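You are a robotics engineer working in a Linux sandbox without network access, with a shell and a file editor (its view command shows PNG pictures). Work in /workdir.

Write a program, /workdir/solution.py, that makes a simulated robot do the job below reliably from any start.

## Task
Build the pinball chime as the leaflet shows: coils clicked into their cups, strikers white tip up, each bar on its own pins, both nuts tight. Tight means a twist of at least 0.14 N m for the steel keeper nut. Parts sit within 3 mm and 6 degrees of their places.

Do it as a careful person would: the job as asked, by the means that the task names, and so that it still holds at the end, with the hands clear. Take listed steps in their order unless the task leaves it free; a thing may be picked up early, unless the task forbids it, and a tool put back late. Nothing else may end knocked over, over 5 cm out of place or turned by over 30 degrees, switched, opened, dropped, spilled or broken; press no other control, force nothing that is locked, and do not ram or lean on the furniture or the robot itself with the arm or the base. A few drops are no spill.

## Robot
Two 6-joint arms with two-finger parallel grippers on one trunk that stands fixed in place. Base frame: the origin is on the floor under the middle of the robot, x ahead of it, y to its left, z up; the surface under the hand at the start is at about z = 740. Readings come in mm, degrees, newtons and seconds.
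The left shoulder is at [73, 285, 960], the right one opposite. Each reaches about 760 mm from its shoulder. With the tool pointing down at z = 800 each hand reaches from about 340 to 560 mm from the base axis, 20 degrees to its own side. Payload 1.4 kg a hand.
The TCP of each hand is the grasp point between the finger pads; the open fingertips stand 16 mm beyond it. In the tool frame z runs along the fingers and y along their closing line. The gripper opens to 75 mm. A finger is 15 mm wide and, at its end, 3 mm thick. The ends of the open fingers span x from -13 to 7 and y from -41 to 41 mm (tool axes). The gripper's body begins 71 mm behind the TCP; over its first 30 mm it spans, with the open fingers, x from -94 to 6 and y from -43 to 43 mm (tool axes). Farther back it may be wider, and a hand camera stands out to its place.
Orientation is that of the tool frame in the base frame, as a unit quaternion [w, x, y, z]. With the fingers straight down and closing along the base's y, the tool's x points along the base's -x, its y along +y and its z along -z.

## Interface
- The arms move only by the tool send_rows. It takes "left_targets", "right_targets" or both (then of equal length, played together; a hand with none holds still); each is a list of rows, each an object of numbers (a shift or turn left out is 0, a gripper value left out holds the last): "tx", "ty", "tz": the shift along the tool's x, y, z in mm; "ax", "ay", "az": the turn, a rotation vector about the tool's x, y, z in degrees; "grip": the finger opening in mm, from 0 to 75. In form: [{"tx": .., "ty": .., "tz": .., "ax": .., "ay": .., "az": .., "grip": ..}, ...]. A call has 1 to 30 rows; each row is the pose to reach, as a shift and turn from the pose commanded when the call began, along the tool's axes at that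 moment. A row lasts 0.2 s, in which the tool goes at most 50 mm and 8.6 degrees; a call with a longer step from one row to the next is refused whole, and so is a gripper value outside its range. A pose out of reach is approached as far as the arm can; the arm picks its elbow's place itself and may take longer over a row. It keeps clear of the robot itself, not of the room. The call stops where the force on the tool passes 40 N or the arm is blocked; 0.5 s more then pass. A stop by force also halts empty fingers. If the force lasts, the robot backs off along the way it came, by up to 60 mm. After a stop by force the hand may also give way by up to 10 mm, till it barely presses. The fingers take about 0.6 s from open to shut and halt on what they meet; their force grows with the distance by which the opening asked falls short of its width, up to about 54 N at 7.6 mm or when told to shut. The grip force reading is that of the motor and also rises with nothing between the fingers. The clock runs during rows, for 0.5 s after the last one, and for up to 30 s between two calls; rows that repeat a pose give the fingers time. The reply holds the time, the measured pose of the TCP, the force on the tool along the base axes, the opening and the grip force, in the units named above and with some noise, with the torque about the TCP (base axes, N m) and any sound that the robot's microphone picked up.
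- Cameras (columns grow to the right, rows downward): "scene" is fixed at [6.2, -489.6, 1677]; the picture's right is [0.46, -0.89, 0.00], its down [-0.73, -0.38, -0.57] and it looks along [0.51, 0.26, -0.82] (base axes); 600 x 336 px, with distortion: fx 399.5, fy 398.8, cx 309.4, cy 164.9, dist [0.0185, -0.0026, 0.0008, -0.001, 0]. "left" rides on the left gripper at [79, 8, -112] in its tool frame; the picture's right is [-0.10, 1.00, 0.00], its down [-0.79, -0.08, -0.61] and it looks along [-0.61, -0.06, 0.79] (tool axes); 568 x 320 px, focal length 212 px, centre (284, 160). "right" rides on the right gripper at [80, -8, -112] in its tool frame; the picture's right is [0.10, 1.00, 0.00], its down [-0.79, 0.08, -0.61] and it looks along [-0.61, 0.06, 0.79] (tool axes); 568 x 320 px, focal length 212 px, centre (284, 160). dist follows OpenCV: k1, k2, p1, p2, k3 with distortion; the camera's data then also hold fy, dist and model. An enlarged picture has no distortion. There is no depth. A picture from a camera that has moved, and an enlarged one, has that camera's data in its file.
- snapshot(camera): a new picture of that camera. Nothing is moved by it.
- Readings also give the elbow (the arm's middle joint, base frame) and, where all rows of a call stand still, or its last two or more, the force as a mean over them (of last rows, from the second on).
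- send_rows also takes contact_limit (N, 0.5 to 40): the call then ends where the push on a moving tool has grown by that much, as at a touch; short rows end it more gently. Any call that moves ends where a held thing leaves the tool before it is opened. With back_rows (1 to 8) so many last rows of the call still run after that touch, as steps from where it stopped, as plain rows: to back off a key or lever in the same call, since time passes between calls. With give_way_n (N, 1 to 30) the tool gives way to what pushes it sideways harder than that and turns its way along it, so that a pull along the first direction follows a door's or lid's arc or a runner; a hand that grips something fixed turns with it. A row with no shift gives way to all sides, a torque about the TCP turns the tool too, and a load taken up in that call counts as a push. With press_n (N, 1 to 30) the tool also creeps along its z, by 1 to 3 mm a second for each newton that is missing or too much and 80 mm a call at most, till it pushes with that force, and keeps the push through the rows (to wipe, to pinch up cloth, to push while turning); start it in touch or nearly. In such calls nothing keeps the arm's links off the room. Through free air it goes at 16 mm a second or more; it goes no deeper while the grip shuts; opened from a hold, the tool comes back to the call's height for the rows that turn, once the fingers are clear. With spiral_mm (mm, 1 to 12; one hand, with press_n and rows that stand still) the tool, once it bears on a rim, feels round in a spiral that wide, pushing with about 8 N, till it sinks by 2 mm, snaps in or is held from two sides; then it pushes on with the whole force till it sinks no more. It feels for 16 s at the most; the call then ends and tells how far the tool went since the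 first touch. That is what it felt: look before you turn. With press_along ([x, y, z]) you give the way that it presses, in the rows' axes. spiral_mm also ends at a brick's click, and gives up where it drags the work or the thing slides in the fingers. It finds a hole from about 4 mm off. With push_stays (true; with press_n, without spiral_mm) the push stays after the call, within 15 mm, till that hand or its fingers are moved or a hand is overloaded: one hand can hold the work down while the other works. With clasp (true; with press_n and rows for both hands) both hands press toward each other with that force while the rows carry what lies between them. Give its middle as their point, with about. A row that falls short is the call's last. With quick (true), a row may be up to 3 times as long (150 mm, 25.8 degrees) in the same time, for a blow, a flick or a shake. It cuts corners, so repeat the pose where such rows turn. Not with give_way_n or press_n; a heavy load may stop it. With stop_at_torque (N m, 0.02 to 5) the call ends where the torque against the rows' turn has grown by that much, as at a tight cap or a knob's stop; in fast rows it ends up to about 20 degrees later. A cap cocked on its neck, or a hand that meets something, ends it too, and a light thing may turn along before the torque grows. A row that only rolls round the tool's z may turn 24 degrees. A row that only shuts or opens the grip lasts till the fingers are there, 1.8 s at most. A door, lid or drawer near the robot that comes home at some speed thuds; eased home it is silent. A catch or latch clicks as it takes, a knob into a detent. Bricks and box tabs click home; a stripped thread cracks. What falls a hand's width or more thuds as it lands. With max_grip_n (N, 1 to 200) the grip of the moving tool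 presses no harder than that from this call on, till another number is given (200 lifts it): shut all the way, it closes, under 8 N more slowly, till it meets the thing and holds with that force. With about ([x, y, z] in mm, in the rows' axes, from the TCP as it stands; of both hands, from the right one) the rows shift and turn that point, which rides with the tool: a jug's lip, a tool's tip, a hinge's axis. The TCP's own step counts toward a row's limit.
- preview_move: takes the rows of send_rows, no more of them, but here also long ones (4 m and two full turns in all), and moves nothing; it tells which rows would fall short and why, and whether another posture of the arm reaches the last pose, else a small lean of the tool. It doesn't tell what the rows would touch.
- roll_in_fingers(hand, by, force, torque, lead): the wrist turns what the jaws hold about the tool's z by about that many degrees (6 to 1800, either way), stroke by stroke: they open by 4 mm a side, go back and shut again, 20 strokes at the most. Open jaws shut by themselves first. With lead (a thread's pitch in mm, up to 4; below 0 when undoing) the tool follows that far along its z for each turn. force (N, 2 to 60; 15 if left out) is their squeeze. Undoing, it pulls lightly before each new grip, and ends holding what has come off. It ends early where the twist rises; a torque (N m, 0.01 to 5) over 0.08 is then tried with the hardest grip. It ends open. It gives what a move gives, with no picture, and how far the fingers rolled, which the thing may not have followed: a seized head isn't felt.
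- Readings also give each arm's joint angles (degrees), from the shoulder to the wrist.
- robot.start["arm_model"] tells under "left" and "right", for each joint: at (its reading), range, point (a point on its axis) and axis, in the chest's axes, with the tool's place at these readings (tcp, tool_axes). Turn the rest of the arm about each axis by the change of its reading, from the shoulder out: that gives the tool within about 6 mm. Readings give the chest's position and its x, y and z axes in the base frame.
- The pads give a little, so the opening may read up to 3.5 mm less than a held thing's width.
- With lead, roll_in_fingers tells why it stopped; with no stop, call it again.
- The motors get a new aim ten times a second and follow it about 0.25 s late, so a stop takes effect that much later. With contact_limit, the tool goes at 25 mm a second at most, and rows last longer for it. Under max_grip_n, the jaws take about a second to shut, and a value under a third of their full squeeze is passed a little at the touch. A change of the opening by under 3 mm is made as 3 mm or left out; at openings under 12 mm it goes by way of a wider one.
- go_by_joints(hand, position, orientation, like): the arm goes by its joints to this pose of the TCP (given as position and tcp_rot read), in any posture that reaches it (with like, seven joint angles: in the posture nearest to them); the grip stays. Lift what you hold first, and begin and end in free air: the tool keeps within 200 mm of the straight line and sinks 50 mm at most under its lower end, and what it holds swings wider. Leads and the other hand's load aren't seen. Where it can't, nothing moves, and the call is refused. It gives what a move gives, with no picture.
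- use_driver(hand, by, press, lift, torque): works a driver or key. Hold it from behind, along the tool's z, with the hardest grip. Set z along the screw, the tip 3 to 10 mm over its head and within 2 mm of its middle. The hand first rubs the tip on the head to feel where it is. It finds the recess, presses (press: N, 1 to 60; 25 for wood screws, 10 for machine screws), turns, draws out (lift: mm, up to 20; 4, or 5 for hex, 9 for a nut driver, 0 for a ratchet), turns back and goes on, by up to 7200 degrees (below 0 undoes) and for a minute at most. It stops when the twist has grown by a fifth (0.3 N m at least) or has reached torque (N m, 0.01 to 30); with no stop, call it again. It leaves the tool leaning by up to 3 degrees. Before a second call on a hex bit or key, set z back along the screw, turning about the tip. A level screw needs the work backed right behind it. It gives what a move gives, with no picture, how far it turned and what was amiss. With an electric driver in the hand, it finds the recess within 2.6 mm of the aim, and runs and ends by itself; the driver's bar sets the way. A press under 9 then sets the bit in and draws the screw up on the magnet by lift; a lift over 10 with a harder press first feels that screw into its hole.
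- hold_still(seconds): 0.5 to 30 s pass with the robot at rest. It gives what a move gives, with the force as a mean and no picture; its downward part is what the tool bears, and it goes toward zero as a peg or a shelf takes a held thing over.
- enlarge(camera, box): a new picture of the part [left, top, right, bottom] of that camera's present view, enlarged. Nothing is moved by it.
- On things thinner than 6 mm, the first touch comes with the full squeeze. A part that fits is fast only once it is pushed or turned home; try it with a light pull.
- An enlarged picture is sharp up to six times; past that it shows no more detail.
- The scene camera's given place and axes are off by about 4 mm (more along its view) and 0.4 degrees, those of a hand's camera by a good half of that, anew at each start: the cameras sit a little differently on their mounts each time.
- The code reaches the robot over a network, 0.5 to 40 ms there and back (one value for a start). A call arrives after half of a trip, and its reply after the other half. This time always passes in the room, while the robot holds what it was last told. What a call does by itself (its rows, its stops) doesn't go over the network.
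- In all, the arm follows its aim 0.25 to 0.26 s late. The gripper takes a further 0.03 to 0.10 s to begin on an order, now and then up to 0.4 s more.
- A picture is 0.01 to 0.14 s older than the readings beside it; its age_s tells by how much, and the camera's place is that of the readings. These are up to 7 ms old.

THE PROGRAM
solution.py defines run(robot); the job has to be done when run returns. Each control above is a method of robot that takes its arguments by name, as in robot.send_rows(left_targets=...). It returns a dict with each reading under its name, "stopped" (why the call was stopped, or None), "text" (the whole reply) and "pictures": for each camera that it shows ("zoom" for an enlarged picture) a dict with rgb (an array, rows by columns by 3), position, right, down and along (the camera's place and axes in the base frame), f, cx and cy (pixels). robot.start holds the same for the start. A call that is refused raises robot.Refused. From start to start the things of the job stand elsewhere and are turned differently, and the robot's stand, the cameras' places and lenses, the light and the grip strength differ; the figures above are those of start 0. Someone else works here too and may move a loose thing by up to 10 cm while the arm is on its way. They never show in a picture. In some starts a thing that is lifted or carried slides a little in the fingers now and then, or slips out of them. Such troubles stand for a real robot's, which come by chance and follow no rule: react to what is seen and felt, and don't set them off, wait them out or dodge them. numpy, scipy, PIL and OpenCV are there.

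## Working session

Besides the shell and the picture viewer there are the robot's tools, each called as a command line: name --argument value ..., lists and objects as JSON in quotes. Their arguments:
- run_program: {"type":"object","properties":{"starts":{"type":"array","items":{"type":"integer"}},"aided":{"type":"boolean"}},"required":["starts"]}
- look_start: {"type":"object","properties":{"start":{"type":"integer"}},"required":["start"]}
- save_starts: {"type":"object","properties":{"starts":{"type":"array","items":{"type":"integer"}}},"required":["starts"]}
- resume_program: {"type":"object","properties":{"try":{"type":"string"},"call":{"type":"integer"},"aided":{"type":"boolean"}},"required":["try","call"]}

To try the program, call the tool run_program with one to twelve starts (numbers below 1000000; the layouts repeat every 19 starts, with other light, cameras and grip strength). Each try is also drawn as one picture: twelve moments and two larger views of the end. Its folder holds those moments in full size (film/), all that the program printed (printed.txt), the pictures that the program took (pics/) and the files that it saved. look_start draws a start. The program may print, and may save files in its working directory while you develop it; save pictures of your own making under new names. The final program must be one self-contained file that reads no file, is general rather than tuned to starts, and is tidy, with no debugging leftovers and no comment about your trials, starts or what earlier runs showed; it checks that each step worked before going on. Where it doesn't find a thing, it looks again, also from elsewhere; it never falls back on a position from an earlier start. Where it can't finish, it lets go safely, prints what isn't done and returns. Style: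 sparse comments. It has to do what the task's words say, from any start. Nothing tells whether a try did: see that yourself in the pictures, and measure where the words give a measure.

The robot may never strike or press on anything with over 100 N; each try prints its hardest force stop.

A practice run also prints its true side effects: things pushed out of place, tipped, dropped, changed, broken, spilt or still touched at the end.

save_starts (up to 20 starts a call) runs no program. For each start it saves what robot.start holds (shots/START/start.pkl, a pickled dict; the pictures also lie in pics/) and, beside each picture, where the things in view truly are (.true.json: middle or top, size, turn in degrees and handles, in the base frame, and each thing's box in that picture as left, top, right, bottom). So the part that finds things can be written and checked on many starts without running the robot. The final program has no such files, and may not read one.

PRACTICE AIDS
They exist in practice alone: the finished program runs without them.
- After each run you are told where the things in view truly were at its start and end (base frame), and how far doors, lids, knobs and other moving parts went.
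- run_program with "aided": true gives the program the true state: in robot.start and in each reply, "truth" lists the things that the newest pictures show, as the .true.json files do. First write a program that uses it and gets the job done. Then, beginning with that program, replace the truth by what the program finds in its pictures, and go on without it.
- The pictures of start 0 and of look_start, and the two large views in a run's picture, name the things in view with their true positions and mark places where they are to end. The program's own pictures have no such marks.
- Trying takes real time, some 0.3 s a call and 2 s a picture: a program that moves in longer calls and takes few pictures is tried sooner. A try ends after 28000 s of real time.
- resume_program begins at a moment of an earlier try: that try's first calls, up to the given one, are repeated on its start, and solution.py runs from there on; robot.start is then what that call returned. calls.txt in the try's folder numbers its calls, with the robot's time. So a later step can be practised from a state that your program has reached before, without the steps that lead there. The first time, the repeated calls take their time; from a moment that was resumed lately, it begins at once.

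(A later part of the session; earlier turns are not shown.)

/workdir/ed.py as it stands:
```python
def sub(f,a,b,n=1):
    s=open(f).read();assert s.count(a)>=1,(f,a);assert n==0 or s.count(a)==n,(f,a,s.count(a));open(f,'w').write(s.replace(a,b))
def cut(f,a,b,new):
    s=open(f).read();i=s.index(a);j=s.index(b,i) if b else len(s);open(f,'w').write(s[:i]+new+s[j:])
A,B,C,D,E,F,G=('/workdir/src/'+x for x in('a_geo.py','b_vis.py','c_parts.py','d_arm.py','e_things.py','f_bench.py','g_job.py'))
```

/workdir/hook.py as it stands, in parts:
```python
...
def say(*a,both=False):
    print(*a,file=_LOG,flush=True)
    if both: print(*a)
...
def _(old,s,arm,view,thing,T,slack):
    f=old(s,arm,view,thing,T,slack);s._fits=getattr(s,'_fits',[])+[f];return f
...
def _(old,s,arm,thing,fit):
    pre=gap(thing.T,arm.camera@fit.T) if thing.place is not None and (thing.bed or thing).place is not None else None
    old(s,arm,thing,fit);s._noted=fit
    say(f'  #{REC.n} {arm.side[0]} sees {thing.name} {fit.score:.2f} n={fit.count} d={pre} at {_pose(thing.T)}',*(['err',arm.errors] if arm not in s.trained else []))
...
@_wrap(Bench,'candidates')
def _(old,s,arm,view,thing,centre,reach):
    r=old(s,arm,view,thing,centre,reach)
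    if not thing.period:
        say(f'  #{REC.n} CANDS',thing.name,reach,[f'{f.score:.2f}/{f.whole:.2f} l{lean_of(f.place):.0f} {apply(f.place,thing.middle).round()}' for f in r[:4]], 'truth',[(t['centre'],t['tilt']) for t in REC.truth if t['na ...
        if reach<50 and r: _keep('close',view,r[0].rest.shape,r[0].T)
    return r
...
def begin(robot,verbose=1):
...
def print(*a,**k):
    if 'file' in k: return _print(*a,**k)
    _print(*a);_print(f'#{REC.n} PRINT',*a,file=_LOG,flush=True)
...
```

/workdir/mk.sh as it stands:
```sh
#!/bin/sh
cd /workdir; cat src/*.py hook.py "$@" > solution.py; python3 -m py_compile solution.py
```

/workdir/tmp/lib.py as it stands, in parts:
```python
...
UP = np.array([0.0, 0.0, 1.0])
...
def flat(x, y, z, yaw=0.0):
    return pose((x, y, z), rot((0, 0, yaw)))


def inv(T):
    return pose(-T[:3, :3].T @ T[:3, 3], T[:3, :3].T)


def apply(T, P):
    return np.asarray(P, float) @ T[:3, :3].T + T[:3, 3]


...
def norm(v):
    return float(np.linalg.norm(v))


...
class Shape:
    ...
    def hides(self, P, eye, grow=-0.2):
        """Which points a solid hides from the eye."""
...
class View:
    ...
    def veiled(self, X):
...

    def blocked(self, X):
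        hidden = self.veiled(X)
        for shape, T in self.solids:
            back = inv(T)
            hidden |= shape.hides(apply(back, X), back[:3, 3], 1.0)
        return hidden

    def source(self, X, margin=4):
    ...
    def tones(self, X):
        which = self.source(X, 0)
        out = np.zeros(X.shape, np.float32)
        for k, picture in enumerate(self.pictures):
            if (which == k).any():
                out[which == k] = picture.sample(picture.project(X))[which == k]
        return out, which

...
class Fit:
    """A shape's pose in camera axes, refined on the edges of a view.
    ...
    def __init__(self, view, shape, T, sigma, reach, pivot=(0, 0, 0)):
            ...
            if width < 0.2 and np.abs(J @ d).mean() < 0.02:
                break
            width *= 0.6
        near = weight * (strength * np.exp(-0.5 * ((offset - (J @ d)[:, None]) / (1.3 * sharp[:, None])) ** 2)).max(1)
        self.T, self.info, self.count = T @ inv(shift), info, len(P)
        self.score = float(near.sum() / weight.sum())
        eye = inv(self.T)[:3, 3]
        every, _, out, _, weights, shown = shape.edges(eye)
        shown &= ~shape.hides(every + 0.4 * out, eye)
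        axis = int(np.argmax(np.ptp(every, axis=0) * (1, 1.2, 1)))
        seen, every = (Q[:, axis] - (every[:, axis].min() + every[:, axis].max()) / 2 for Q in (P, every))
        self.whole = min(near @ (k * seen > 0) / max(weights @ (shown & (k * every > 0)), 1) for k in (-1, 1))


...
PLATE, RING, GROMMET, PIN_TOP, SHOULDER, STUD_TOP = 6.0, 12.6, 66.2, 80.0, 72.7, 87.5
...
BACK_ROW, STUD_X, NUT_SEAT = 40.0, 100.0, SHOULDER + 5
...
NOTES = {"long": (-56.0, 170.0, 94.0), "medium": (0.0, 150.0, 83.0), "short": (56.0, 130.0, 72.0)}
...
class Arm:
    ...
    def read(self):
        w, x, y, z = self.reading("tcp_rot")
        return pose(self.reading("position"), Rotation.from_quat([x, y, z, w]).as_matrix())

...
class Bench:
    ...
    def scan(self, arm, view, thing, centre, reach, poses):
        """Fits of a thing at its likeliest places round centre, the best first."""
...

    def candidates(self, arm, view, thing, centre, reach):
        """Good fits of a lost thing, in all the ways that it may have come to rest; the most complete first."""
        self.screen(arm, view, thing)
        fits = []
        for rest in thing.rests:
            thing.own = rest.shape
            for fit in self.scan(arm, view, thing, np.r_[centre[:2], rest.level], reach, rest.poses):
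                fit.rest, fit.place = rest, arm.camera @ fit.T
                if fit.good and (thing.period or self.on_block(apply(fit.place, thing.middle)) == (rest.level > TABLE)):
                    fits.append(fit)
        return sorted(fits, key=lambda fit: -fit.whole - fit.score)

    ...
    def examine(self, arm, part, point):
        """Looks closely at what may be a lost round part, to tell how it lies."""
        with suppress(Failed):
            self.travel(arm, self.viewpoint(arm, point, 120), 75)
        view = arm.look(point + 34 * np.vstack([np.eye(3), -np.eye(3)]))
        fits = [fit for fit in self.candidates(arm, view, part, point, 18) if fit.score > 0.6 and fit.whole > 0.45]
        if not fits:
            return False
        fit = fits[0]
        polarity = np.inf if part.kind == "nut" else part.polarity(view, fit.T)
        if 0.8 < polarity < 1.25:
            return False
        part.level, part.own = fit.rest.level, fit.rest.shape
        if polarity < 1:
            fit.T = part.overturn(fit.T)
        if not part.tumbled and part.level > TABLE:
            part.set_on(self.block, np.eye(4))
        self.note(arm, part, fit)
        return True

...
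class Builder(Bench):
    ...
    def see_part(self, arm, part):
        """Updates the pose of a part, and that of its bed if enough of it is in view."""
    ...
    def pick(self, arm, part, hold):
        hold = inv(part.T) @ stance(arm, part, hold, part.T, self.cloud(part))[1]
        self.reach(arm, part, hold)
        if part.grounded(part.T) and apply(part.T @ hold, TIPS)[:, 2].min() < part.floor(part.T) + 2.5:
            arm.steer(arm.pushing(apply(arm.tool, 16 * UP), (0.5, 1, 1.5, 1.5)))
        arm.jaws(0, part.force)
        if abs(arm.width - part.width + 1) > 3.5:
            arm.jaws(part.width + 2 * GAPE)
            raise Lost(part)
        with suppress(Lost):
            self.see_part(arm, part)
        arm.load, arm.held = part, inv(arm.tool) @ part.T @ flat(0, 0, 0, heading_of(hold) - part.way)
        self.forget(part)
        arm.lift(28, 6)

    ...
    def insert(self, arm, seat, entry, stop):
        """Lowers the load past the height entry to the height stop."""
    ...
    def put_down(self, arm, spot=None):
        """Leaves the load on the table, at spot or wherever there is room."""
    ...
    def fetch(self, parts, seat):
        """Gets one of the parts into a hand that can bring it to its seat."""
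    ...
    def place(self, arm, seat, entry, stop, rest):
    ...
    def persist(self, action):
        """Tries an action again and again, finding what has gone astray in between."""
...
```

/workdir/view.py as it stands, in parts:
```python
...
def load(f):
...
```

```bash
cd /workdir && ls runs/038_start162 | head -20; grep -il "force" runs/038_start162/*.txt; ls runs/038_start162/film; python3 - <<'E'
import json,glob
for f in sorted(glob.glob('/workdir/runs/038_start162/pics/*.json')):
    d=json.load(open(f)); n=int(f.split('/')[-1][:3])
    if 'position' in d and 320<n<345: print(f.split('/')[-1],round(d['f']),[round(x) for x in d['position']],[round(x,2) for x in d['along']])
E
```

```text
calls.txt
ck_0072_survey.txt
ck_0094_drop.txt
ck_0157_coil.txt
ck_0186_drop.txt
film
film.png
log.txt
pics
printed.txt
solution.py
views
runs/038_start162/log.txt
00_0s.png
01_19s.png
02_42s.png
03_62s.png
04_87s.png
05_113s.png
06_142s.png
07_169s.png
08_201s.png
09_242s.png
10_301s.png
11_356s.png
321_zoom.json 557 [351, -112, 1011] [0.59, 0.44, -0.67]
322_zoom.json 557 [351, -112, 1011] [0.59, 0.44, -0.67]
323_zoom.json 557 [351, -112, 1011] [0.59, 0.44, -0.67]
324_zoom.json 557 [351, -112, 1011] [0.59, 0.44, -0.67]
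325_zoom.json 557 [351, -112, 1011] [0.59, 0.44, -0.67]
328_right.json 212 [396, -395, 1025] [0.6, -0.13, -0.79]
329_zoom.json 557 [396, -395, 1025] [0.6, -0.13, -0.79]
330_zoom.json 557 [396, -395, 1025] [0.6, -0.13, -0.79]
331_zoom.json 557 [396, -395, 1025] [0.6, -0.13, -0.79]
332_zoom.json 557 [396, -395, 1025] [0.6, -0.13, -0.79]
333_zoom.json 557 [396, -395, 1025] [0.6, -0.13, -0.79]
334_zoom.json 557 [396, -395, 1025] [0.6, -0.13, -0.79]
338_zoom.json 1172 [399, -396, 1010] [0.67, -0.13, -0.73]
343_zoom.json 357 [314, -241, 978] [0.7, 0.25, -0.67]
344_zoom.json 1160 [314, -241, 978] [0.7, 0.25, -0.67]
```

```bash
cd /workdir && cat > solution.py <<'E'
def run(robot):
    s=robot.start
    for k in ('right_position','right_joint angles','right_elbow','left_position','left_joint angles','left_elbow','right_wrist_force'): print(k,s.get(k))
    r=robot.hold_still(seconds=0.5)
    for k in ('right_position','right_joint angles','right_elbow','left_position','left_joint angles','left_elbow','right_wrist_force'): print(k,r.get(k))
    robot.snapshot(camera='scene')
E
```

```text
(no output)
```

resume_program --try "038_start162" --call 304 --aided true

```text
start 162: the program ran to its end; ended at 325 s after 2 calls; force stops 0; side effects: none; picture: runs/039_start162/film.png
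truly, at the start (base frame, mm): chime frame middle [421.0, 25.0, 784.0], turned -75.0 degrees; chime striker middle [468.0, -168.0, 773.0], turned -82.0 degrees; long chime bar middle [432.0, 282.0, 756.0], turned -96.0 degrees; chime striker middle [477.0, -230.0, 773.0], turned -82.0 degrees; medium chime bar middle [445.0, 414.0, 756.0], turned -96.0 degrees; chime striker middle [485.0, -291.0, 773.0], turned -82.0 degrees; short chime bar middle [438.0, 348.0, 756.0], turned -96.0 degrees; red keeper strip middle [262.0, 167.0, 756.0], turned -78.0 degrees; chime coil middle [535.0, -157.0, 781.0], turned -82.0 degrees; chime coil middle [544.0, -220.0, 781.0], turned -82.0 degrees; chime coil middle [553.0, -284.0, 781.0], turned -82.0 degrees; steel keeper nut middle [407.0, -204.0, 768.0], turned -82.0 degrees; steel keeper nut middle [417.0, -273.0, 768.0], turned -82.0 degrees; keeper rest middle [262.0, 167.0, 747.0], turned 12.0 degrees; chime bar rest middle [438.0, 348.0, 747.0], turned -96.0 degrees; chime leaflet middle [713.0, 114.0, 873.0], turned -80.0 degrees
truly, at the end (base frame, mm): chime frame middle [421.0, 25.0, 784.0], turned -75.0 degrees; chime striker middle [468.0, -168.0, 773.0], turned -82.0 degrees; long chime bar middle [432.0, 282.0, 756.0], turned -96.0 degrees; chime striker middle [477.0, -230.0, 773.0], turned -82.0 degrees; medium chime bar middle [445.0, 414.0, 756.0], turned -96.0 degrees; chime striker middle [485.0, -291.0, 773.0], turned -82.0 degrees; short chime bar middle [438.0, 348.0, 756.0], turned -96.0 degrees; red keeper strip middle [262.0, 167.0, 756.0], turned -78.0 degrees; chime coil middle [490.0, -188.0, 781.0], turned -88.0 degrees; chime coil middle [439.0, -28.0, 766.0], turned -77.0 degrees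; chime coil middle [553.0, -284.0, 781.0], turned -82.0 degrees; steel keeper nut middle [407.0, -204.0, 768.0], turned -82.0 degrees; steel keeper nut middle [417.0, -273.0, 768.0], turned -82.0 degrees; chime parts block middle [477.0, -230.0, 750.0], turned -82.0 degrees; keeper rest middle [262.0, 167.0, 747.0], turned 12.0 degrees; chime bar rest middle [438.0, 348.0, 747.0], turned -96.0 degrees
right_position [487.4, -412.1, 905.9]
right_joint angles [-16.2, 46.9, 0.0, 55.0, 73.2, 86.8, 3.5]
right_elbow [263.9, -359.1, 1139.8]
left_position [248.2, 295.5, 981.2]
left_joint angles [-2.9, -6.6, 0.0, 111.1, 77.9, 86.5, 4.8]
left_elbow [50.1, 299.0, 1222.2]
right_wrist_force [-2.8, 10.3, 15.9]
right_position [487.4, -412.1, 905.9]
right_joint angles [-16.2, 46.9, 0.0, 55.0, 73.2, 86.8, 3.5]
right_elbow [263.9, -359.1, 1139.8]
left_position [248.2, 295.5, 981.2]
left_joint angles [-2.9, -6.6, 0.0, 111.1, 77.9, 86.5, 4.8]
left_elbow [50.1, 299.0, 1222.2]
right_wrist_force [-3.5, 11.9, 16.5]
```

```bash
cd /workdir && python3 - <<'E'
from ed import *
sub(B,'''    def blocked(self, X):
        hidden = self.veiled(X)
        for shape, T in self.solids:
            back = inv(T)
            hidden |= shape.hides(apply(back, X), back[:3, 3], 1.0)
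        return hidden
''','''    def covered(self, X):
        hidden = np.zeros(len(X), bool)
        for shape, T in self.solids:
            back = inv(T)
            hidden |= shape.hides(apply(back, X), back[:3, 3], 1.0)
        return hidden

    def blocked(self, X):
        return self.veiled(X) | self.covered(X)
''')
sub(B,'''        shown &= ~shape.hides(every + 0.4 * out, eye)
        axis''','''        shown &= ~shape.hides(every + 0.4 * out, eye)
        weights = weights * np.where(view.covered(apply(self.T, every)), 0.25, 1)
        axis''')
sub(F,'''    def candidates(self, arm, view, thing, centre, reach):''','''    def candidates(self, arm, view, thing, centre, reach, sectors=1):''')
sub(F,'''        for rest in thing.rests:
            thing.own = rest.shape
            for fit in self.scan(arm, view, thing, np.r_[centre[:2], rest.level], reach, rest.poses):
''','''        for rest, poses in [(r, p) for r in thing.rests for p in np.array_split(r.poses, sectors) if len(p)]:
            thing.own = rest.shape
            for fit in self.scan(arm, view, thing, np.r_[centre[:2], rest.level], reach, poses):
''')
sub(F,'''        fits = [fit for fit in self.candidates(arm, view, part, point, 18) if fit.score > 0.6 and fit.whole > 0.45]
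''','''        fits = self.candidates(arm, view, part, point, 18, 12)
        fits = [fit for fit in fits if fit.score > 0.6 and fit.whole > 0.45]
''')
sub(G,'''        with suppress(Lost):
            self.see_part(arm, part)
        arm.load, arm.held = part,''','''        place, pinch = part.place, apply(hold, part.pinch[1] * UP)
        with suppress(Lost):
            self.see_part(arm, part)
        if norm(apply(part.place, pinch) - apply(place, pinch)) > 6:
            part.place = place
        arm.load, arm.held = part,''')
sub('hook.py',"def _(old,s,arm,view,thing,centre,reach):\n    r=old(s,arm,view,thing,centre,reach)","def _(old,s,arm,view,thing,centre,reach,*a):\n    r=old(s,arm,view,thing,centre,reach,*a)")
E
cat e17.py; ls runs/038_start153/ck* runs/038_start160/ck*
```

```text
def setup(robot):
    b=begin(robot,1);REC.n=147
    arm=b.arms[0];arm.state.update({k:v for k,v in robot.start.items() if k!='pictures'});arm.aim=arm.read
    name,parts,seat,*h=next(b.steps());p=parts[0];b.forget(p)
    b.frame.T=flat(479.44,89.53,739.84,-84.77)
    arm.load=p;site=b.frame.T@seat
    seat=seat@flat(0,0,0,heading_of(arm.tool)-yaw_of(site))
    arm.held=inv(p.hold(12));T=arm.tool@arm.held
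    b.frame.T=pose(T[:3,3]-site[:3,3]-2.3*UP)@b.frame.T
    b.offset(arm,seat);b.offset(arm,seat);REC.verbose=2
    return b,arm,seat
def run(robot):
    b,arm,seat=setup(robot)
    old=arm.steer
    def st(*a,**k):
        r=old(*a,**k);b.offset(arm,seat);say('TR',[(t['centre'],t['tilt']) for t in REC.truth if 'coil' in t['name'] and t['centre'][1]>100])
        return r
    arm.steer=st
    try: b.press(arm)
    except Failed as e: print(e)
runs/038_start153/ck_0070_survey.txt
runs/038_start153/ck_0092_drop.txt
runs/038_start153/ck_0188_coil.txt
runs/038_start153/ck_0208_drop.txt
runs/038_start153/ck_0336_striker.txt
runs/038_start153/ck_0362_drop.txt
runs/038_start160/ck_0071_survey.txt
runs/038_start160/ck_0093_drop.txt
runs/038_start160/ck_0155_coil.txt
runs/038_start160/ck_0179_drop.txt
runs/038_start160/ck_0417_drop.txt
```

```bash
cd /workdir && cat > e18.py <<'E'
def run(robot):
    b=begin(robot)
    for a in b.arms: a.state.update({k:v for k,v in robot.start.items() if k!='pictures'})
    steps=list(b.steps())
    p=[t for t in b.things if t.place is None][0];k={'coil':2,'striker':5,'nut':10}[p.kind]
    name,parts,seat,*h=steps[k]
    try:
        if k<10: b.persist(lambda:b.place(b.fetch([p],seat),seat,*h));b.fitted.append(p)
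        else: arm=b.persist(lambda:b.fetch([p],seat));b.put_down(arm)
        say('RECOVERED',p.name,[(t['centre'],t['tilt']) for t in REC.truth if t['name'].endswith(p.kind) and norm((t['centre']-p.T[:3,3])[:2])<25],both=True)
    except Exception as e: say(_tb.format_exc());print(p.name,'FAILED',e)
E
./mk.sh runs/038_start162/ck_0186_drop.txt e18.py
```

```text
(no output)
```

resume_program --try "038_start162" --call 186 --aided true

```text
start 162: the program ran to its end; ended at 276 s after 72 calls; force stops 0; side effects: none; picture: runs/040_start162/film.png
truly, at the start (base frame, mm): chime frame middle [421.0, 25.0, 784.0], turned -75.0 degrees; chime striker middle [468.0, -168.0, 773.0], turned -82.0 degrees; long chime bar middle [432.0, 282.0, 756.0], turned -96.0 degrees; chime striker middle [477.0, -230.0, 773.0], turned -82.0 degrees; medium chime bar middle [445.0, 414.0, 756.0], turned -96.0 degrees; chime striker middle [485.0, -291.0, 773.0], turned -82.0 degrees; short chime bar middle [438.0, 348.0, 756.0], turned -96.0 degrees; red keeper strip middle [262.0, 167.0, 756.0], turned -78.0 degrees; chime coil middle [535.0, -157.0, 781.0], turned -82.0 degrees; chime coil middle [544.0, -220.0, 781.0], turned -82.0 degrees; chime coil middle [553.0, -284.0, 781.0], turned -82.0 degrees; steel keeper nut middle [407.0, -204.0, 768.0], turned -82.0 degrees; steel keeper nut middle [417.0, -273.0, 768.0], turned -82.0 degrees; keeper rest middle [262.0, 167.0, 747.0], turned 12.0 degrees; chime bar rest middle [438.0, 348.0, 747.0], turned -96.0 degrees; chime leaflet middle [713.0, 114.0, 873.0], turned -80.0 degrees
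truly, at the end (base frame, mm): chime frame middle [421.0, 25.0, 784.0], turned -75.0 degrees; chime striker middle [468.0, -168.0, 773.0], turned -82.0 degrees; long chime bar middle [432.0, 282.0, 756.0], turned -96.0 degrees; chime striker middle [439.0, -29.0, 774.0], turned -57.0 degrees; medium chime bar middle [445.0, 414.0, 756.0], turned -96.0 degrees; chime striker middle [485.0, -291.0, 773.0], turned -82.0 degrees; short chime bar middle [438.0, 348.0, 756.0], turned -96.0 degrees; red keeper strip middle [262.0, 167.0, 756.0], turned -78.0 degrees; chime coil middle [490.0, -188.0, 781.0], turned -88.0 degrees; chime coil middle [439.0, -28.0, 766.0], turned -77.0 degrees; chime coil middle [553.0, -284.0, 781.0], turned -82.0 degrees; steel keeper nut middle [407.0, -204.0, 768.0], turned -82.0 degrees; steel keeper nut middle [417.0, -273.0, 768.0], turned -82.0 degrees; chime parts block middle [477.0, -230.0, 750.0], turned -82.0 degrees; keeper rest middle [262.0, 167.0, 747.0], turned 12.0 degrees; chime bar rest middle [438.0, 348.0, 747.0], turned -96.0 degrees
Trying again: the striker does not sit in its place.
striker FAILED no hand can take the striker to its place
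```

```bash
cd /workdir && ./mk.sh runs/038_start160/ck_0179_drop.txt e18.py
```

```text
(no output)
```

resume_program --try "038_start160" --call 179 --aided true

```text
start 160: the program ran to its end; ended at 433 s after 184 calls; force stops 0; side effects: none; picture: runs/041_start160/film.png
truly, at the start (base frame, mm): chime frame middle [502.0, 103.0, 784.0], turned -80.0 degrees; chime striker middle [536.0, -98.0, 773.0], turned -85.0 degrees; long chime bar middle [446.0, 328.0, 756.0], turned -114.0 degrees; chime striker middle [542.0, -160.0, 773.0], turned -85.0 degrees; medium chime bar middle [499.0, 449.0, 756.0], turned -114.0 degrees; chime striker middle [548.0, -222.0, 773.0], turned -85.0 degrees; short chime bar middle [472.0, 388.0, 756.0], turned -114.0 degrees; red keeper strip middle [332.0, 238.0, 756.0], turned -78.0 degrees; chime coil middle [604.0, -90.0, 781.0], turned -85.0 degrees; chime coil middle [610.0, -154.0, 781.0], turned -85.0 degrees; chime coil middle [616.0, -217.0, 781.0], turned -85.0 degrees; steel keeper nut middle [474.0, -131.0, 768.0], turned -85.0 degrees; steel keeper nut middle [480.0, -201.0, 768.0], turned -85.0 degrees; keeper rest middle [332.0, 238.0, 747.0], turned 12.0 degrees; chime bar rest middle [472.0, 388.0, 747.0], turned -114.0 degrees
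truly, at the end (base frame, mm): chime frame middle [502.0, 103.0, 784.0], turned -80.0 degrees; chime striker middle [536.0, -98.0, 773.0], turned -85.0 degrees; long chime bar middle [446.0, 328.0, 756.0], turned -114.0 degrees; chime striker middle [515.0, 48.0, 774.0], turned 137.0 degrees; medium chime bar middle [499.0, 449.0, 756.0], turned -114.0 degrees; chime striker middle [548.0, -222.0, 773.0], turned -85.0 degrees; short chime bar middle [472.0, 388.0, 756.0], turned -114.0 degrees; red keeper strip middle [332.0, 238.0, 756.0], turned -78.0 degrees; chime coil middle [604.0, -90.0, 781.0], turned -85.0 degrees; chime coil middle [515.0, 48.0, 766.0], turned -42.0 degrees; chime coil middle [616.0, -217.0, 781.0], turned -85.0 degrees; steel keeper nut middle [474.0, -131.0, 768.0], turned -85.0 degrees; steel keeper nut middle [480.0, -201.0, 768.0], turned -85.0 degrees; chime parts block middle [542.0, -160.0, 750.0], turned -85.0 degrees; keeper rest middle [332.0, 238.0, 747.0], turned 12.0 degrees; chime leaflet middle [794.0, 169.0, 873.0], turned -78.0 degrees
RECOVERED striker [([515.0, 48.0, 774.0], 0)]
```

```bash
cd /workdir && ./mk.sh runs/038_start153/ck_0362_drop.txt e18.py
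```

```text
(no output)
```

resume_program --try "038_start153" --call 362 --aided true

```text
start 153: the program ran to its end; ended at 653 s after 161 calls; force stops 0; side effects: none; picture: runs/042_start153/film.png
truly, at the start (base frame, mm): chime frame middle [466.0, 74.0, 784.0], turned -78.0 degrees; chime striker middle [549.0, -115.0, 773.0], turned -76.0 degrees; long chime bar middle [436.0, 284.0, 756.0], turned -97.0 degrees; chime striker middle [564.0, -175.0, 773.0], turned -76.0 degrees; medium chime bar middle [453.0, 415.0, 756.0], turned -97.0 degrees; chime striker middle [579.0, -235.0, 773.0], turned -76.0 degrees; short chime bar middle [444.0, 349.0, 756.0], turned -97.0 degrees; red keeper strip middle [297.0, 202.0, 756.0], turned -78.0 degrees; chime coil middle [614.0, -96.0, 781.0], turned -76.0 degrees; chime coil middle [630.0, -159.0, 781.0], turned -76.0 degrees; chime coil middle [645.0, -221.0, 781.0], turned -76.0 degrees; steel keeper nut middle [492.0, -157.0, 768.0], turned -76.0 degrees; steel keeper nut middle [509.0, -225.0, 768.0], turned -76.0 degrees; keeper rest middle [297.0, 202.0, 747.0], turned 12.0 degrees; chime bar rest middle [444.0, 349.0, 747.0], turned -97.0 degrees; chime parts block middle [564.0, -175.0, 750.0], turned -76.0 degrees
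truly, at the end (base frame, mm): chime frame middle [466.0, 74.0, 784.0], turned -78.0 degrees; chime striker middle [549.0, -115.0, 773.0], turned -76.0 degrees; long chime bar middle [436.0, 284.0, 756.0], turned -97.0 degrees; chime striker middle [482.0, 19.0, 774.0], turned 95.0 degrees; medium chime bar middle [453.0, 415.0, 756.0], turned -97.0 degrees; chime striker middle [579.0, -235.0, 773.0], turned -76.0 degrees; short chime bar middle [444.0, 349.0, 756.0], turned -97.0 degrees; red keeper strip middle [297.0, 202.0, 756.0], turned -78.0 degrees; chime coil middle [617.0, -96.0, 781.0], turned -78.0 degrees; chime coil middle [481.0, 20.0, 766.0], turned -46.0 degrees; chime coil middle [645.0, -221.0, 781.0], turned -76.0 degrees; steel keeper nut middle [352.0, 7.0, 747.0], turned 40.0 degrees; steel keeper nut middle [509.0, -225.0, 768.0], turned -76.0 degrees; keeper rest middle [297.0, 202.0, 747.0], turned 12.0 degrees; chime parts block middle [564.0, -175.0, 750.0], turned -76.0 degrees; chime bar rest middle [444.0, 349.0, 747.0], turned -97.0 degrees
RECOVERED nut [([352.0, 7.0, 747.0], 0)]
```

```bash
cd /workdir && grep -v "discover" runs/040_start162/log.txt | sed 's/  */ /g; s/array//g; s/ F \[.*//' | cut -c1-210 | head -60
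```

```text
 #187 TRUTH chime striker [ 477. -230. 773.] -82.0 0
 #187 TRUTH chime striker [ 485. -291. 773.] -82.0 0
 #187 TRUTH chime coil [439. -28. 766.] -77.0 0
 #187 TRUTH chime coil [ 553. -284. 781.] -82.0 0
 #187 TRUTH steel keeper nut [ 417. -273. 768.] -82.0 0
 #189 wait
 #196 CANDS striker 170 ['0.79/0.53 l0 [ 472. -240. 773.]', '0.67/0.58 l0 [ 467. -241. 788.]', '0.67/0.24 l90 [ 557. -290. 766.]'] truth []
 #199 CANDS striker 18 ['0.79/0.56 l0 [ 471. -240. 773.]', '0.61/0.55 l0 [ 466. -240. 787.]'] truth [([477.0, -230.0, 773.0], 0)]
 #199 r sees striker 0.79 n=67 d=[-0.1 0. 5.29 0.02 -0.09 82.59] at [ 471.03 -239.62 745.33 -0.03 0. 0. ]
#199 PLAN striker [ 471.03 -239.62 745.33] right merit 0.87 tilt 4 [-0.56 0. 53.98] None 0.7 s
 #203 r sees parts block 0.79 n=528 d=[ 0.59 0.53 0.23 -0. 0.03 -0.07] at [ 471.51 -240.12 740.18 -0.03 0.11 -82.63]
 #203 r sees striker 0.76 n=67 d=[-0.14 -0.08 0.03 -0.04 0. 0. ] at [ 471.37 -240.1 745.21 -0. 0.1 -0.05]
 #207 r sees parts block 0.79 n=565 d=[-0.46 0.28 -0.38 0.02 -0.07 0.14] at [ 471.66 -239.72 739.83 -0.08 0.04 -82.51]
 #207 r sees striker 0.75 n=67 d=[-0.08 -0.02 0.11 -0.02 0.03 0. ] at [ 471.44 -239.71 744.94 -0.04 0.1 0.08]
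 #211 r sees parts block 0.84 n=510 d=[-0.58 -0.36 -0.01 -0.04 0.05 -0.12] at [ 471.34 -239.36 739.9 -0.06 0.09 -82.63]
 #211 r sees striker 0.87 n=67 d=[ 0.03 -0.01 0.07 -0.01 0.03 -0. ] at [ 471.15 -239.37 744.97 -0.01 0.13 -0.05]
 #215 r sees parts block 0.79 n=527 d=[-0.04 0.31 0.07 0.13 -0.07 0.05] at [ 471.54 -239.41 739.94 -0.02 -0.04 -82.59]
 #215 r sees striker 0.89 n=22 d=[0.83 0.29 0.01 0.09 0.05 0. ] at [ 472.16 -239.13 744.95 0.05 0.03 -0. ]
 #218 TRUTH chime striker [439. -25. 856.] -57.0 3
 #221 r sees frame 0.88 n=889 d=[0.22 0.87 2.63 0.07 0.34 0.47] at [421.21 17.79 741.47 0.2 0.17 -75.41]
 #221 load striker False 0.27 n=45 d=[0. 0. 0. 0. 0. 0.] y=[-2.56 0.13 5.24]
 #224 r sees frame 0.88 n=889 d=[-0.01 0. 0.04 -0. -0. -0.01] at [421.05 17.53 740.94 0.11 0.14 -75.41]
 #224 load striker True 0.58 n=50 d=[ 1.54 -0.18 -3.67 -0.13 -4.34 0. ] y=[-0.39 0.06 8.92]
 #224 OFFSET [ 1.83 3.12 85.22 0.54 -3.85 -0.69]
 #228 r sees frame 0.85 n=795 d=[-0.04 -0.57 -0.1 -0.09 0. 0.08] at [420.62 17.34 740.58 0.02 0.17 -75.35]
 #228 load striker True 0.77 n=51 d=[-0.23 0.01 -0. 0.1 0.25 -0. ] y=[-0.36 -0.01 8.92]
 #228 OFFSET [-1.88 1.02 51.33 -0.09 0.21 0.25]
 #232 r sees frame 0.85 n=791 d=[ 0.41 0.2 -0.01 -0.03 0.04 -0.14] at [420.95 17.06 740.41 0.01 0.18 -75.48]
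 #232 load striker True 0.86 n=51 d=[ 0.2 -0. -0.02 0.01 -0.16 0. ] y=[-0.43 -0.02 8.94]
 #232 OFFSET [ 1.43 0.48 43.38 -0.13 -0.33 0.02]
 #236 r sees frame 0.84 n=801 d=[-0.36 -0.28 -0.45 0.03 -0.01 0.01] at [420.71 17.31 739.99 0.03 0.12 -75.47]
 #236 load striker True 0.86 n=51 d=[-0.01 -0.03 -0.03 0.02 0.03 -0. ] y=[-0.44 -0.06 8.97]
 #236 OFFSET [ 1.99 -0.01 47.26 -0.26 -0.71 -0.09]
 #240 r sees frame 0.85 n=785 d=[-0.06 -0.46 -0.11 -0.11 -0.05 0.07] at [420.56 17.29 740. -0.05 0.12 -75.42]
 #240 load striker True 0.87 n=51 d=[ 0.05 0.04 -0.04 0.03 -0.03 0. ] y=[-0.46 -0.04 9.02]
 #240 OFFSET [ 0.1 -0.48 42.37 -0.32 -0.1 -0.15]
 #244 r sees frame 0.85 n=765 d=[ 0. 0.27 0.35 0.15 -0.02 0.03] at [420.8 17.27 740.22 0.05 0. -75.4 ]
 #244 load striker True 0.85 n=40 d=[ 0.01 0.04 0.04 -0.01 0.03 -0. ] y=[-0.49 0.01 8.98]
 #244 OFFSET [-0.82 -0.39 36.56 -0.33 0.2 -0.18]
 #246 TRUTH chime striker [439. -29. 774.] -57.0 0
 #250 r sees frame 0.85 n=811 d=[ 0.37 0.52 -0.03 -0.09 0.1 -0.11] at [421.27 17.12 740.11 0.02 0.13 -75.49]
 #250 r sees striker 0.58 n=41 d=[-3.79 -0.31 -0.08 0. -0. -0. ] at [436.27 -38.57 745.92 0.12 0.05 35.62]
 #250 RESULT striker [-3.79 -0.31 -0.08 0. -0. -0. ]
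 #254 r sees frame 0.89 n=816 d=[-1.18 -0.25 0.55 0.02 0.14 0.09] at [420.76 17.75 740.41 0.07 0.2 -75.44]
 #254 r sees striker 0.61 n=41 d=[-0.42 1.07 -0.08 0.01 -0. 0. ] at [434.85 -37.3 746.06 0.2 0.05 35.67]
 #254 RESULT striker [-4.21 0.76 -0.16 0.01 -0.01 0. ]
 #258 r sees frame 0.89 n=815 d=[-0.01 0.06 -0.22 -0.1 0.05 0.01] at [420.96 17.57 740.13 -0. 0.25 -75.45]
 #258 r sees striker 0.63 n=41 d=[ 0.05 0.02 -0.21 0.01 -0.01 0. ] at [435.09 -37.44 745.58 0.22 0.12 35.67]
 #258 RESULT striker [-4.16 0.78 -0.37 0.02 -0.02 -0. ]
#258 PRINT Trying again: the striker does not sit in its place.
Traceback (most recent call last):
 File "solution.py", line 2008, in run
 if k<10: b.persist(lambda:b.place(b.fetch([p],seat),seat,*h));b.fitted.append(p)
 ~~~~~~~~~^^^^^^^^^^^^^^^^^^^^^^^^^^^^^^^^^^^^^^^^^^^
 File "solution.py", line 1874, in <lambda>
 setattr(cls,name,lambda *a,**k:f(old,*a,**k))
 ~^^^^^^^^^^^^
 File "solution.py", line 1989, in _
 r=old(s,action)
 File "solution.py", line 1791, in persist
```

```bash
cd /workdir && cat view.py; ls runs/040_start162/views | tr '\n' ' '; python3 view.py 040_start162 560 0221_load 0250_striker 0254_striker 0258_striker
```

```text
import sys
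from dev import *
def load(f):
    V=pickle.load(open(f,'rb'))
    def sh(d):
        s=Shape();vars(s).update(d);return s
    ps=[]
    for p in V['pics']:
        ps.append(Picture(dict(rgb=cv2.imdecode(p['rgb'],1),f=p['f'],cx=p['c'][0]+.5,cy=p['c'][1]+.5,position=p['pose'][:3,3],right=p['pose'][:3,0],down=p['pose'][:3,1],along=p['pose'][:3,2])))
    v=View(ps,V['veil']);v.solids=[(sh(a),b) for a,b in V['solids']]
    return v,sh(V['shape']),V['T']
if __name__=='__main__':
    run=glob.glob(f'/workdir/runs/{sys.argv[1]}*')[0];size=int(sys.argv[2]);ims=[]
    for tag in sys.argv[3:]:
        whole=tag.endswith('+');raw=tag.endswith('-');tag=tag.rstrip('+-')
        f=sorted(glob.glob(f'{run}/views/*{tag}*'))[0];v,s,T=load(f)
        S=min(4,max(p.f for p in v.pictures)/v.pictures[0].f*1.3) if not whole else 2
        if raw:
            M=v.pictures[-1].rgb
        else: M=draw(v,[(s,T)],S=max(S,2),crop=not whole)
        k=size/max(M.shape[:2]);M=cv2.resize(M,None,fx=k,fy=k,interpolation=cv2.INTER_AREA if k<1 else cv2.INTER_CUBIC)
        cv2.putText(M,os.path.basename(f)[:-4],(3,14),0,.5,(255,255,0),1);ims.append(M)
    tile(ims,'/workdir/tmp/v.png',1600)
0199_close.pkl 0203_parts_block.pkl 0203_striker.pkl 0207_parts_block.pkl 0207_striker.pkl 0211_parts_block.pkl 0211_striker.pkl 0215_parts_block.pkl 0215_striker.pkl 0221_frame.pkl 0221_load.pkl 0224_frame.pkl 0224_load.pkl 0228_frame.pkl 0228_load.pkl 0232_frame.pkl 0232_load.pkl 0236_frame.pkl 0236_load.pkl 0240_frame.pkl 0240_load.pkl 0244_frame.pkl 0244_load.pkl 0250_frame.pkl 0250_striker.pkl 0254_frame.pkl 0254_striker.pkl 0258_frame.pkl 0258_striker.pkl 
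```

View /workdir/tmp/v.png

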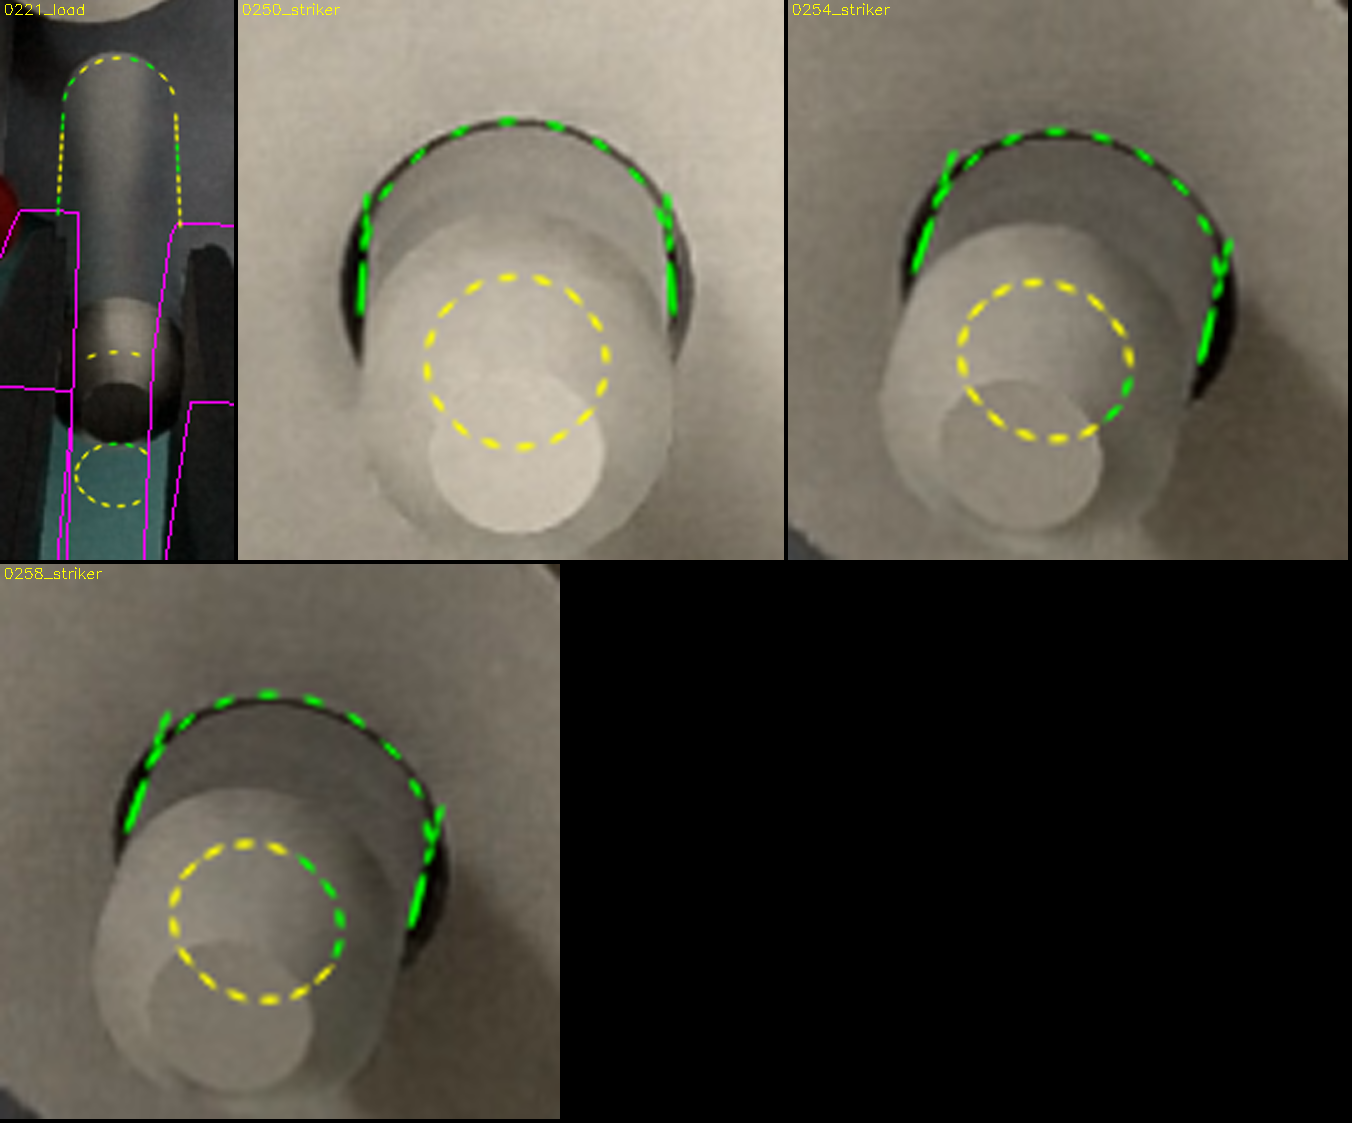

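```bash
cd /workdir && cat src/*.py > tmp/lib.py; head -12 dev.py; cat > tmp/s3.py <<'E'
import sys; sys.path.insert(0,'/workdir')
from view import *
import re,os
rows=[]
for run in sorted(glob.glob('/workdir/runs/034_*'))+glob.glob('/workdir/runs/040_*')+sorted(glob.glob('/workdir/runs/031_*')):
    log=open(run+'/log.txt').read()
    ns=[int(n) for n in re.findall(r'#(\d+) RESULT striker',log)]
    for n in ns:
        try: v,s,T=load(f'{run}/views/{n:04d}_striker.pkl');vf,sf,Tf=load(f'{run}/views/{n:04d}_frame.pkl')
        except Exception as e: continue
        seats=[Tf@flat(x,BACK_ROW-span/2,PLATE) for x,_,span in NOTES.values()]
        k=int(np.argmin([norm(S[:3,3]-T[:3,3]) for S in seats]));out=[]
        for j,S in enumerate(seats):
            if j<k and len(ns)>1 and 0: continue
            a=np.arange(12)*np.pi/6;ring=np.c_[np.cos(a),np.sin(a),0*a]
            X=apply(S,np.array([ring*r+39.7*UP for r in (1.5,3.5,9,12)]))
            t,w=v.tones(X);b=v.veiled(X.reshape(-1,3))
            ratio=np.median(t[:2,:,0])/np.median(t[2:,:,0]) if (w>=0).all() and not b.any() else np.nan
            f=Fit(v,s,S,(.7,.7,1,.3,.3,.01),1.2)
            out.append(f'{"*" if j==k else "+" if j<k else "-"}{ratio:.2f}/{f.score:.2f}')
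        print(run[-12:],n,' '.join(out))
E
python3 tmp/s3.py | head -80 | awk '{printf "%s%s", $0, (NR%2?"   |  ":"\n")}'
```

```text
import glob,pickle,os,sys
import numpy as np,cv2
np.set_printoptions(precision=2,suppress=True,linewidth=200)
def source(upto='z'):
    return ''.join(open(f).read() for f in sorted(glob.glob('/workdir/src/*.py')) if os.path.basename(f)[0]<=upto)
exec(compile(source(),'src','exec'))
def canvas(view,S=3):
    b=view.pictures[0];W,H=b.size
    M=cv2.resize(b.rgb,(int(W*S),int(H*S)),interpolation=cv2.INTER_CUBIC)
    F=b.f*S;C=(b.c+.5)*S-.5
    for p in view.pictures[1:]:
        k=F/p.f;A=np.array([[k,0,C[0]-k*p.c[0]],[0,k,C[1]-k*p.c[1]]])
034_start133 296 *0.75/0.80 -0.01/0.22 -nan/0.20   |  034_start133 341 +0.62/0.71 *0.83/0.81 -0.01/0.28
034_start133 395 +0.62/0.64 +0.58/0.70 *0.90/0.79   |  034_start135 390 *0.72/0.84 -0.14/0.17 -0.27/0.20
034_start135 444 +0.85/0.53 *0.76/0.84 -0.02/0.36   |  034_start135 502 +0.63/0.51 +0.79/0.46 *0.76/0.78
034_start136 381 *0.71/0.82 -0.13/0.18 -0.25/0.25   |  034_start136 444 +0.76/0.52 *0.75/0.77 -0.02/0.27
034_start136 506 +0.60/0.62 +0.71/0.67 *0.71/0.84   |  034_start137 381 *0.71/0.86 -0.20/0.10 -0.42/0.19
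034_start137 427 +0.74/0.61 *0.73/0.82 -0.54/0.28   |  034_start137 479 +0.57/0.58 +0.73/0.73 *0.75/0.80
034_start140 346 *0.70/0.73 -0.20/0.26 -0.28/0.29   |  034_start140 400 +0.77/0.52 *0.75/0.84 -0.47/0.28
034_start140 453 +0.61/0.52 +0.83/0.52 *0.73/0.88   |  034_start142 317 *0.69/0.83 -0.02/0.15 -0.02/0.20
034_start142 376 +0.79/0.80 *0.72/0.81 -0.03/0.46   |  034_start142 423 +0.59/0.66 +0.72/0.68 *0.66/0.85
034_start145 309 *1.09/0.74 -0.01/0.27 -nan/0.00   |  034_start145 376 +0.76/0.70 *0.70/0.77 -0.01/0.30
034_start145 443 +0.74/0.48 +0.90/0.46 *0.81/0.74   |  034_start147 382 *0.69/0.82 -0.13/0.18 -0.31/0.32
034_start147 529 +0.79/0.65 *0.77/0.80 -0.01/0.22   |  034_start147 591 +0.60/0.57 +0.80/0.64 *0.76/0.79
034_start149 283 *0.69/0.73 -0.01/0.27 -nan/0.27   |  034_start149 332 +0.77/0.55 *0.76/0.76 -0.01/0.20
034_start149 385 +0.59/0.49 +0.84/0.48 *0.77/0.74   |  034_start150 415 *0.72/0.83 -0.02/0.22 -nan/0.13
034_start150 484 +0.76/0.54 *0.83/0.85 -0.01/0.32   |  034_start150 537 +0.56/0.52 +0.77/0.46 *0.81/0.78
034_start151 331 *0.70/0.84 -0.01/0.32 -nan/0.25   |  034_start151 389 +0.75/0.69 *0.74/0.81 -0.01/0.32
034_start151 449 +0.59/0.70 +0.82/0.61 *0.70/0.79   |  040_start162 250 +0.98/0.09 +1.08/0.12 *1.02/0.68
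040_start162 254 +0.92/0.14 +nan/0.19 *1.03/0.76   |  040_start162 258 +0.97/0.10 +nan/0.16 *1.00/0.78
031_start100 352 *0.70/0.80 -0.06/0.06 -0.27/0.37   |  031_start100 352 *0.70/0.80 -0.06/0.06 -0.27/0.37
031_start100 407 +0.80/0.59 *0.71/0.83 -0.01/0.38   |  031_start100 407 +0.80/0.59 *0.71/0.83 -0.01/0.38
031_start100 452 +0.57/0.95 +0.60/0.64 *0.76/0.83   |  031_start100 452 +0.57/0.95 +0.60/0.64 *0.76/0.83
031_start101 340 *0.71/0.80 -0.16/0.12 -0.41/0.37   |  031_start101 340 *0.71/0.80 -0.16/0.12 -0.41/0.37
031_start101 387 +0.70/0.50 *0.74/0.77 -0.01/0.26   |  031_start101 387 +0.70/0.50 *0.74/0.77 -0.01/0.26
031_start101 436 +0.61/0.56 +0.82/0.59 *0.72/0.71   |  031_start101 436 +0.61/0.56 +0.82/0.59 *0.72/0.71
031_start105 306 *0.75/0.82 -0.01/0.27 -nan/0.22   |  031_start105 306 *0.75/0.82 -0.01/0.27 -nan/0.22
031_start105 367 +0.64/0.71 *0.69/0.86 -0.01/0.29   |  031_start105 367 +0.64/0.71 *0.69/0.86 -0.01/0.29
031_start105 422 +0.71/0.76 +0.71/0.72 *0.78/0.67   |  031_start105 422 +0.71/0.76 +0.71/0.72 *0.78/0.67
031_start108 355 *0.73/0.83 -0.01/0.20 -nan/0.00   |  031_start108 355 *0.73/0.83 -0.01/0.20 -nan/0.00
031_start108 408 +0.78/0.72 *0.75/0.83 -0.02/0.32   |  031_start108 408 +0.78/0.72 *0.75/0.83 -0.02/0.32
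031_start108 467 +0.60/0.63 +0.77/0.67 *0.71/0.85   |  031_start108 467 +0.60/0.63 +0.77/0.67 *0.71/0.85
031_start110 351 *0.70/0.82 -0.01/0.20 -nan/0.00   |  031_start110 351 *0.70/0.82 -0.01/0.20 -nan/0.00
031_start110 414 +0.58/0.59 *0.73/0.78 -0.01/0.23   |  031_start110 414 +0.58/0.59 *0.73/0.78 -0.01/0.23
031_start110 459 +0.58/0.67 +0.83/0.68 *0.72/0.75   |  031_start110 459 +0.58/0.67 +0.83/0.68 *0.72/0.75
031_start111 273 *0.77/0.81 -0.01/0.22 -nan/0.00   |  031_start111 273 *0.77/0.81 -0.01/0.22 -nan/0.00
031_start111 319 +0.62/0.71 *0.72/0.81 -0.01/0.28   |  031_start111 319 +0.62/0.71 *0.72/0.81 -0.01/0.28
031_start111 369 +0.67/0.48 +0.68/0.42 *0.78/0.79   |  031_start111 369 +0.67/0.48 +0.68/0.42 *0.78/0.79
031_start112 507 *0.73/0.77 -0.01/0.15 -nan/0.00   |  031_start112 507 *0.73/0.77 -0.01/0.15 -nan/0.00
031_start112 556 +0.78/0.48 *0.70/0.79 -0.68/0.38   |  031_start112 556 +0.78/0.48 *0.70/0.79 -0.68/0.38
031_start112 610 +0.58/0.57 +0.65/0.49 *0.74/0.83   |  031_start112 610 +0.58/0.57 +0.65/0.49 *0.74/0.83
031_start113 320 *0.71/0.83 -0.02/0.26 -nan/0.25   |  031_start113 320 *0.71/0.83 -0.02/0.26 -nan/0.25
```

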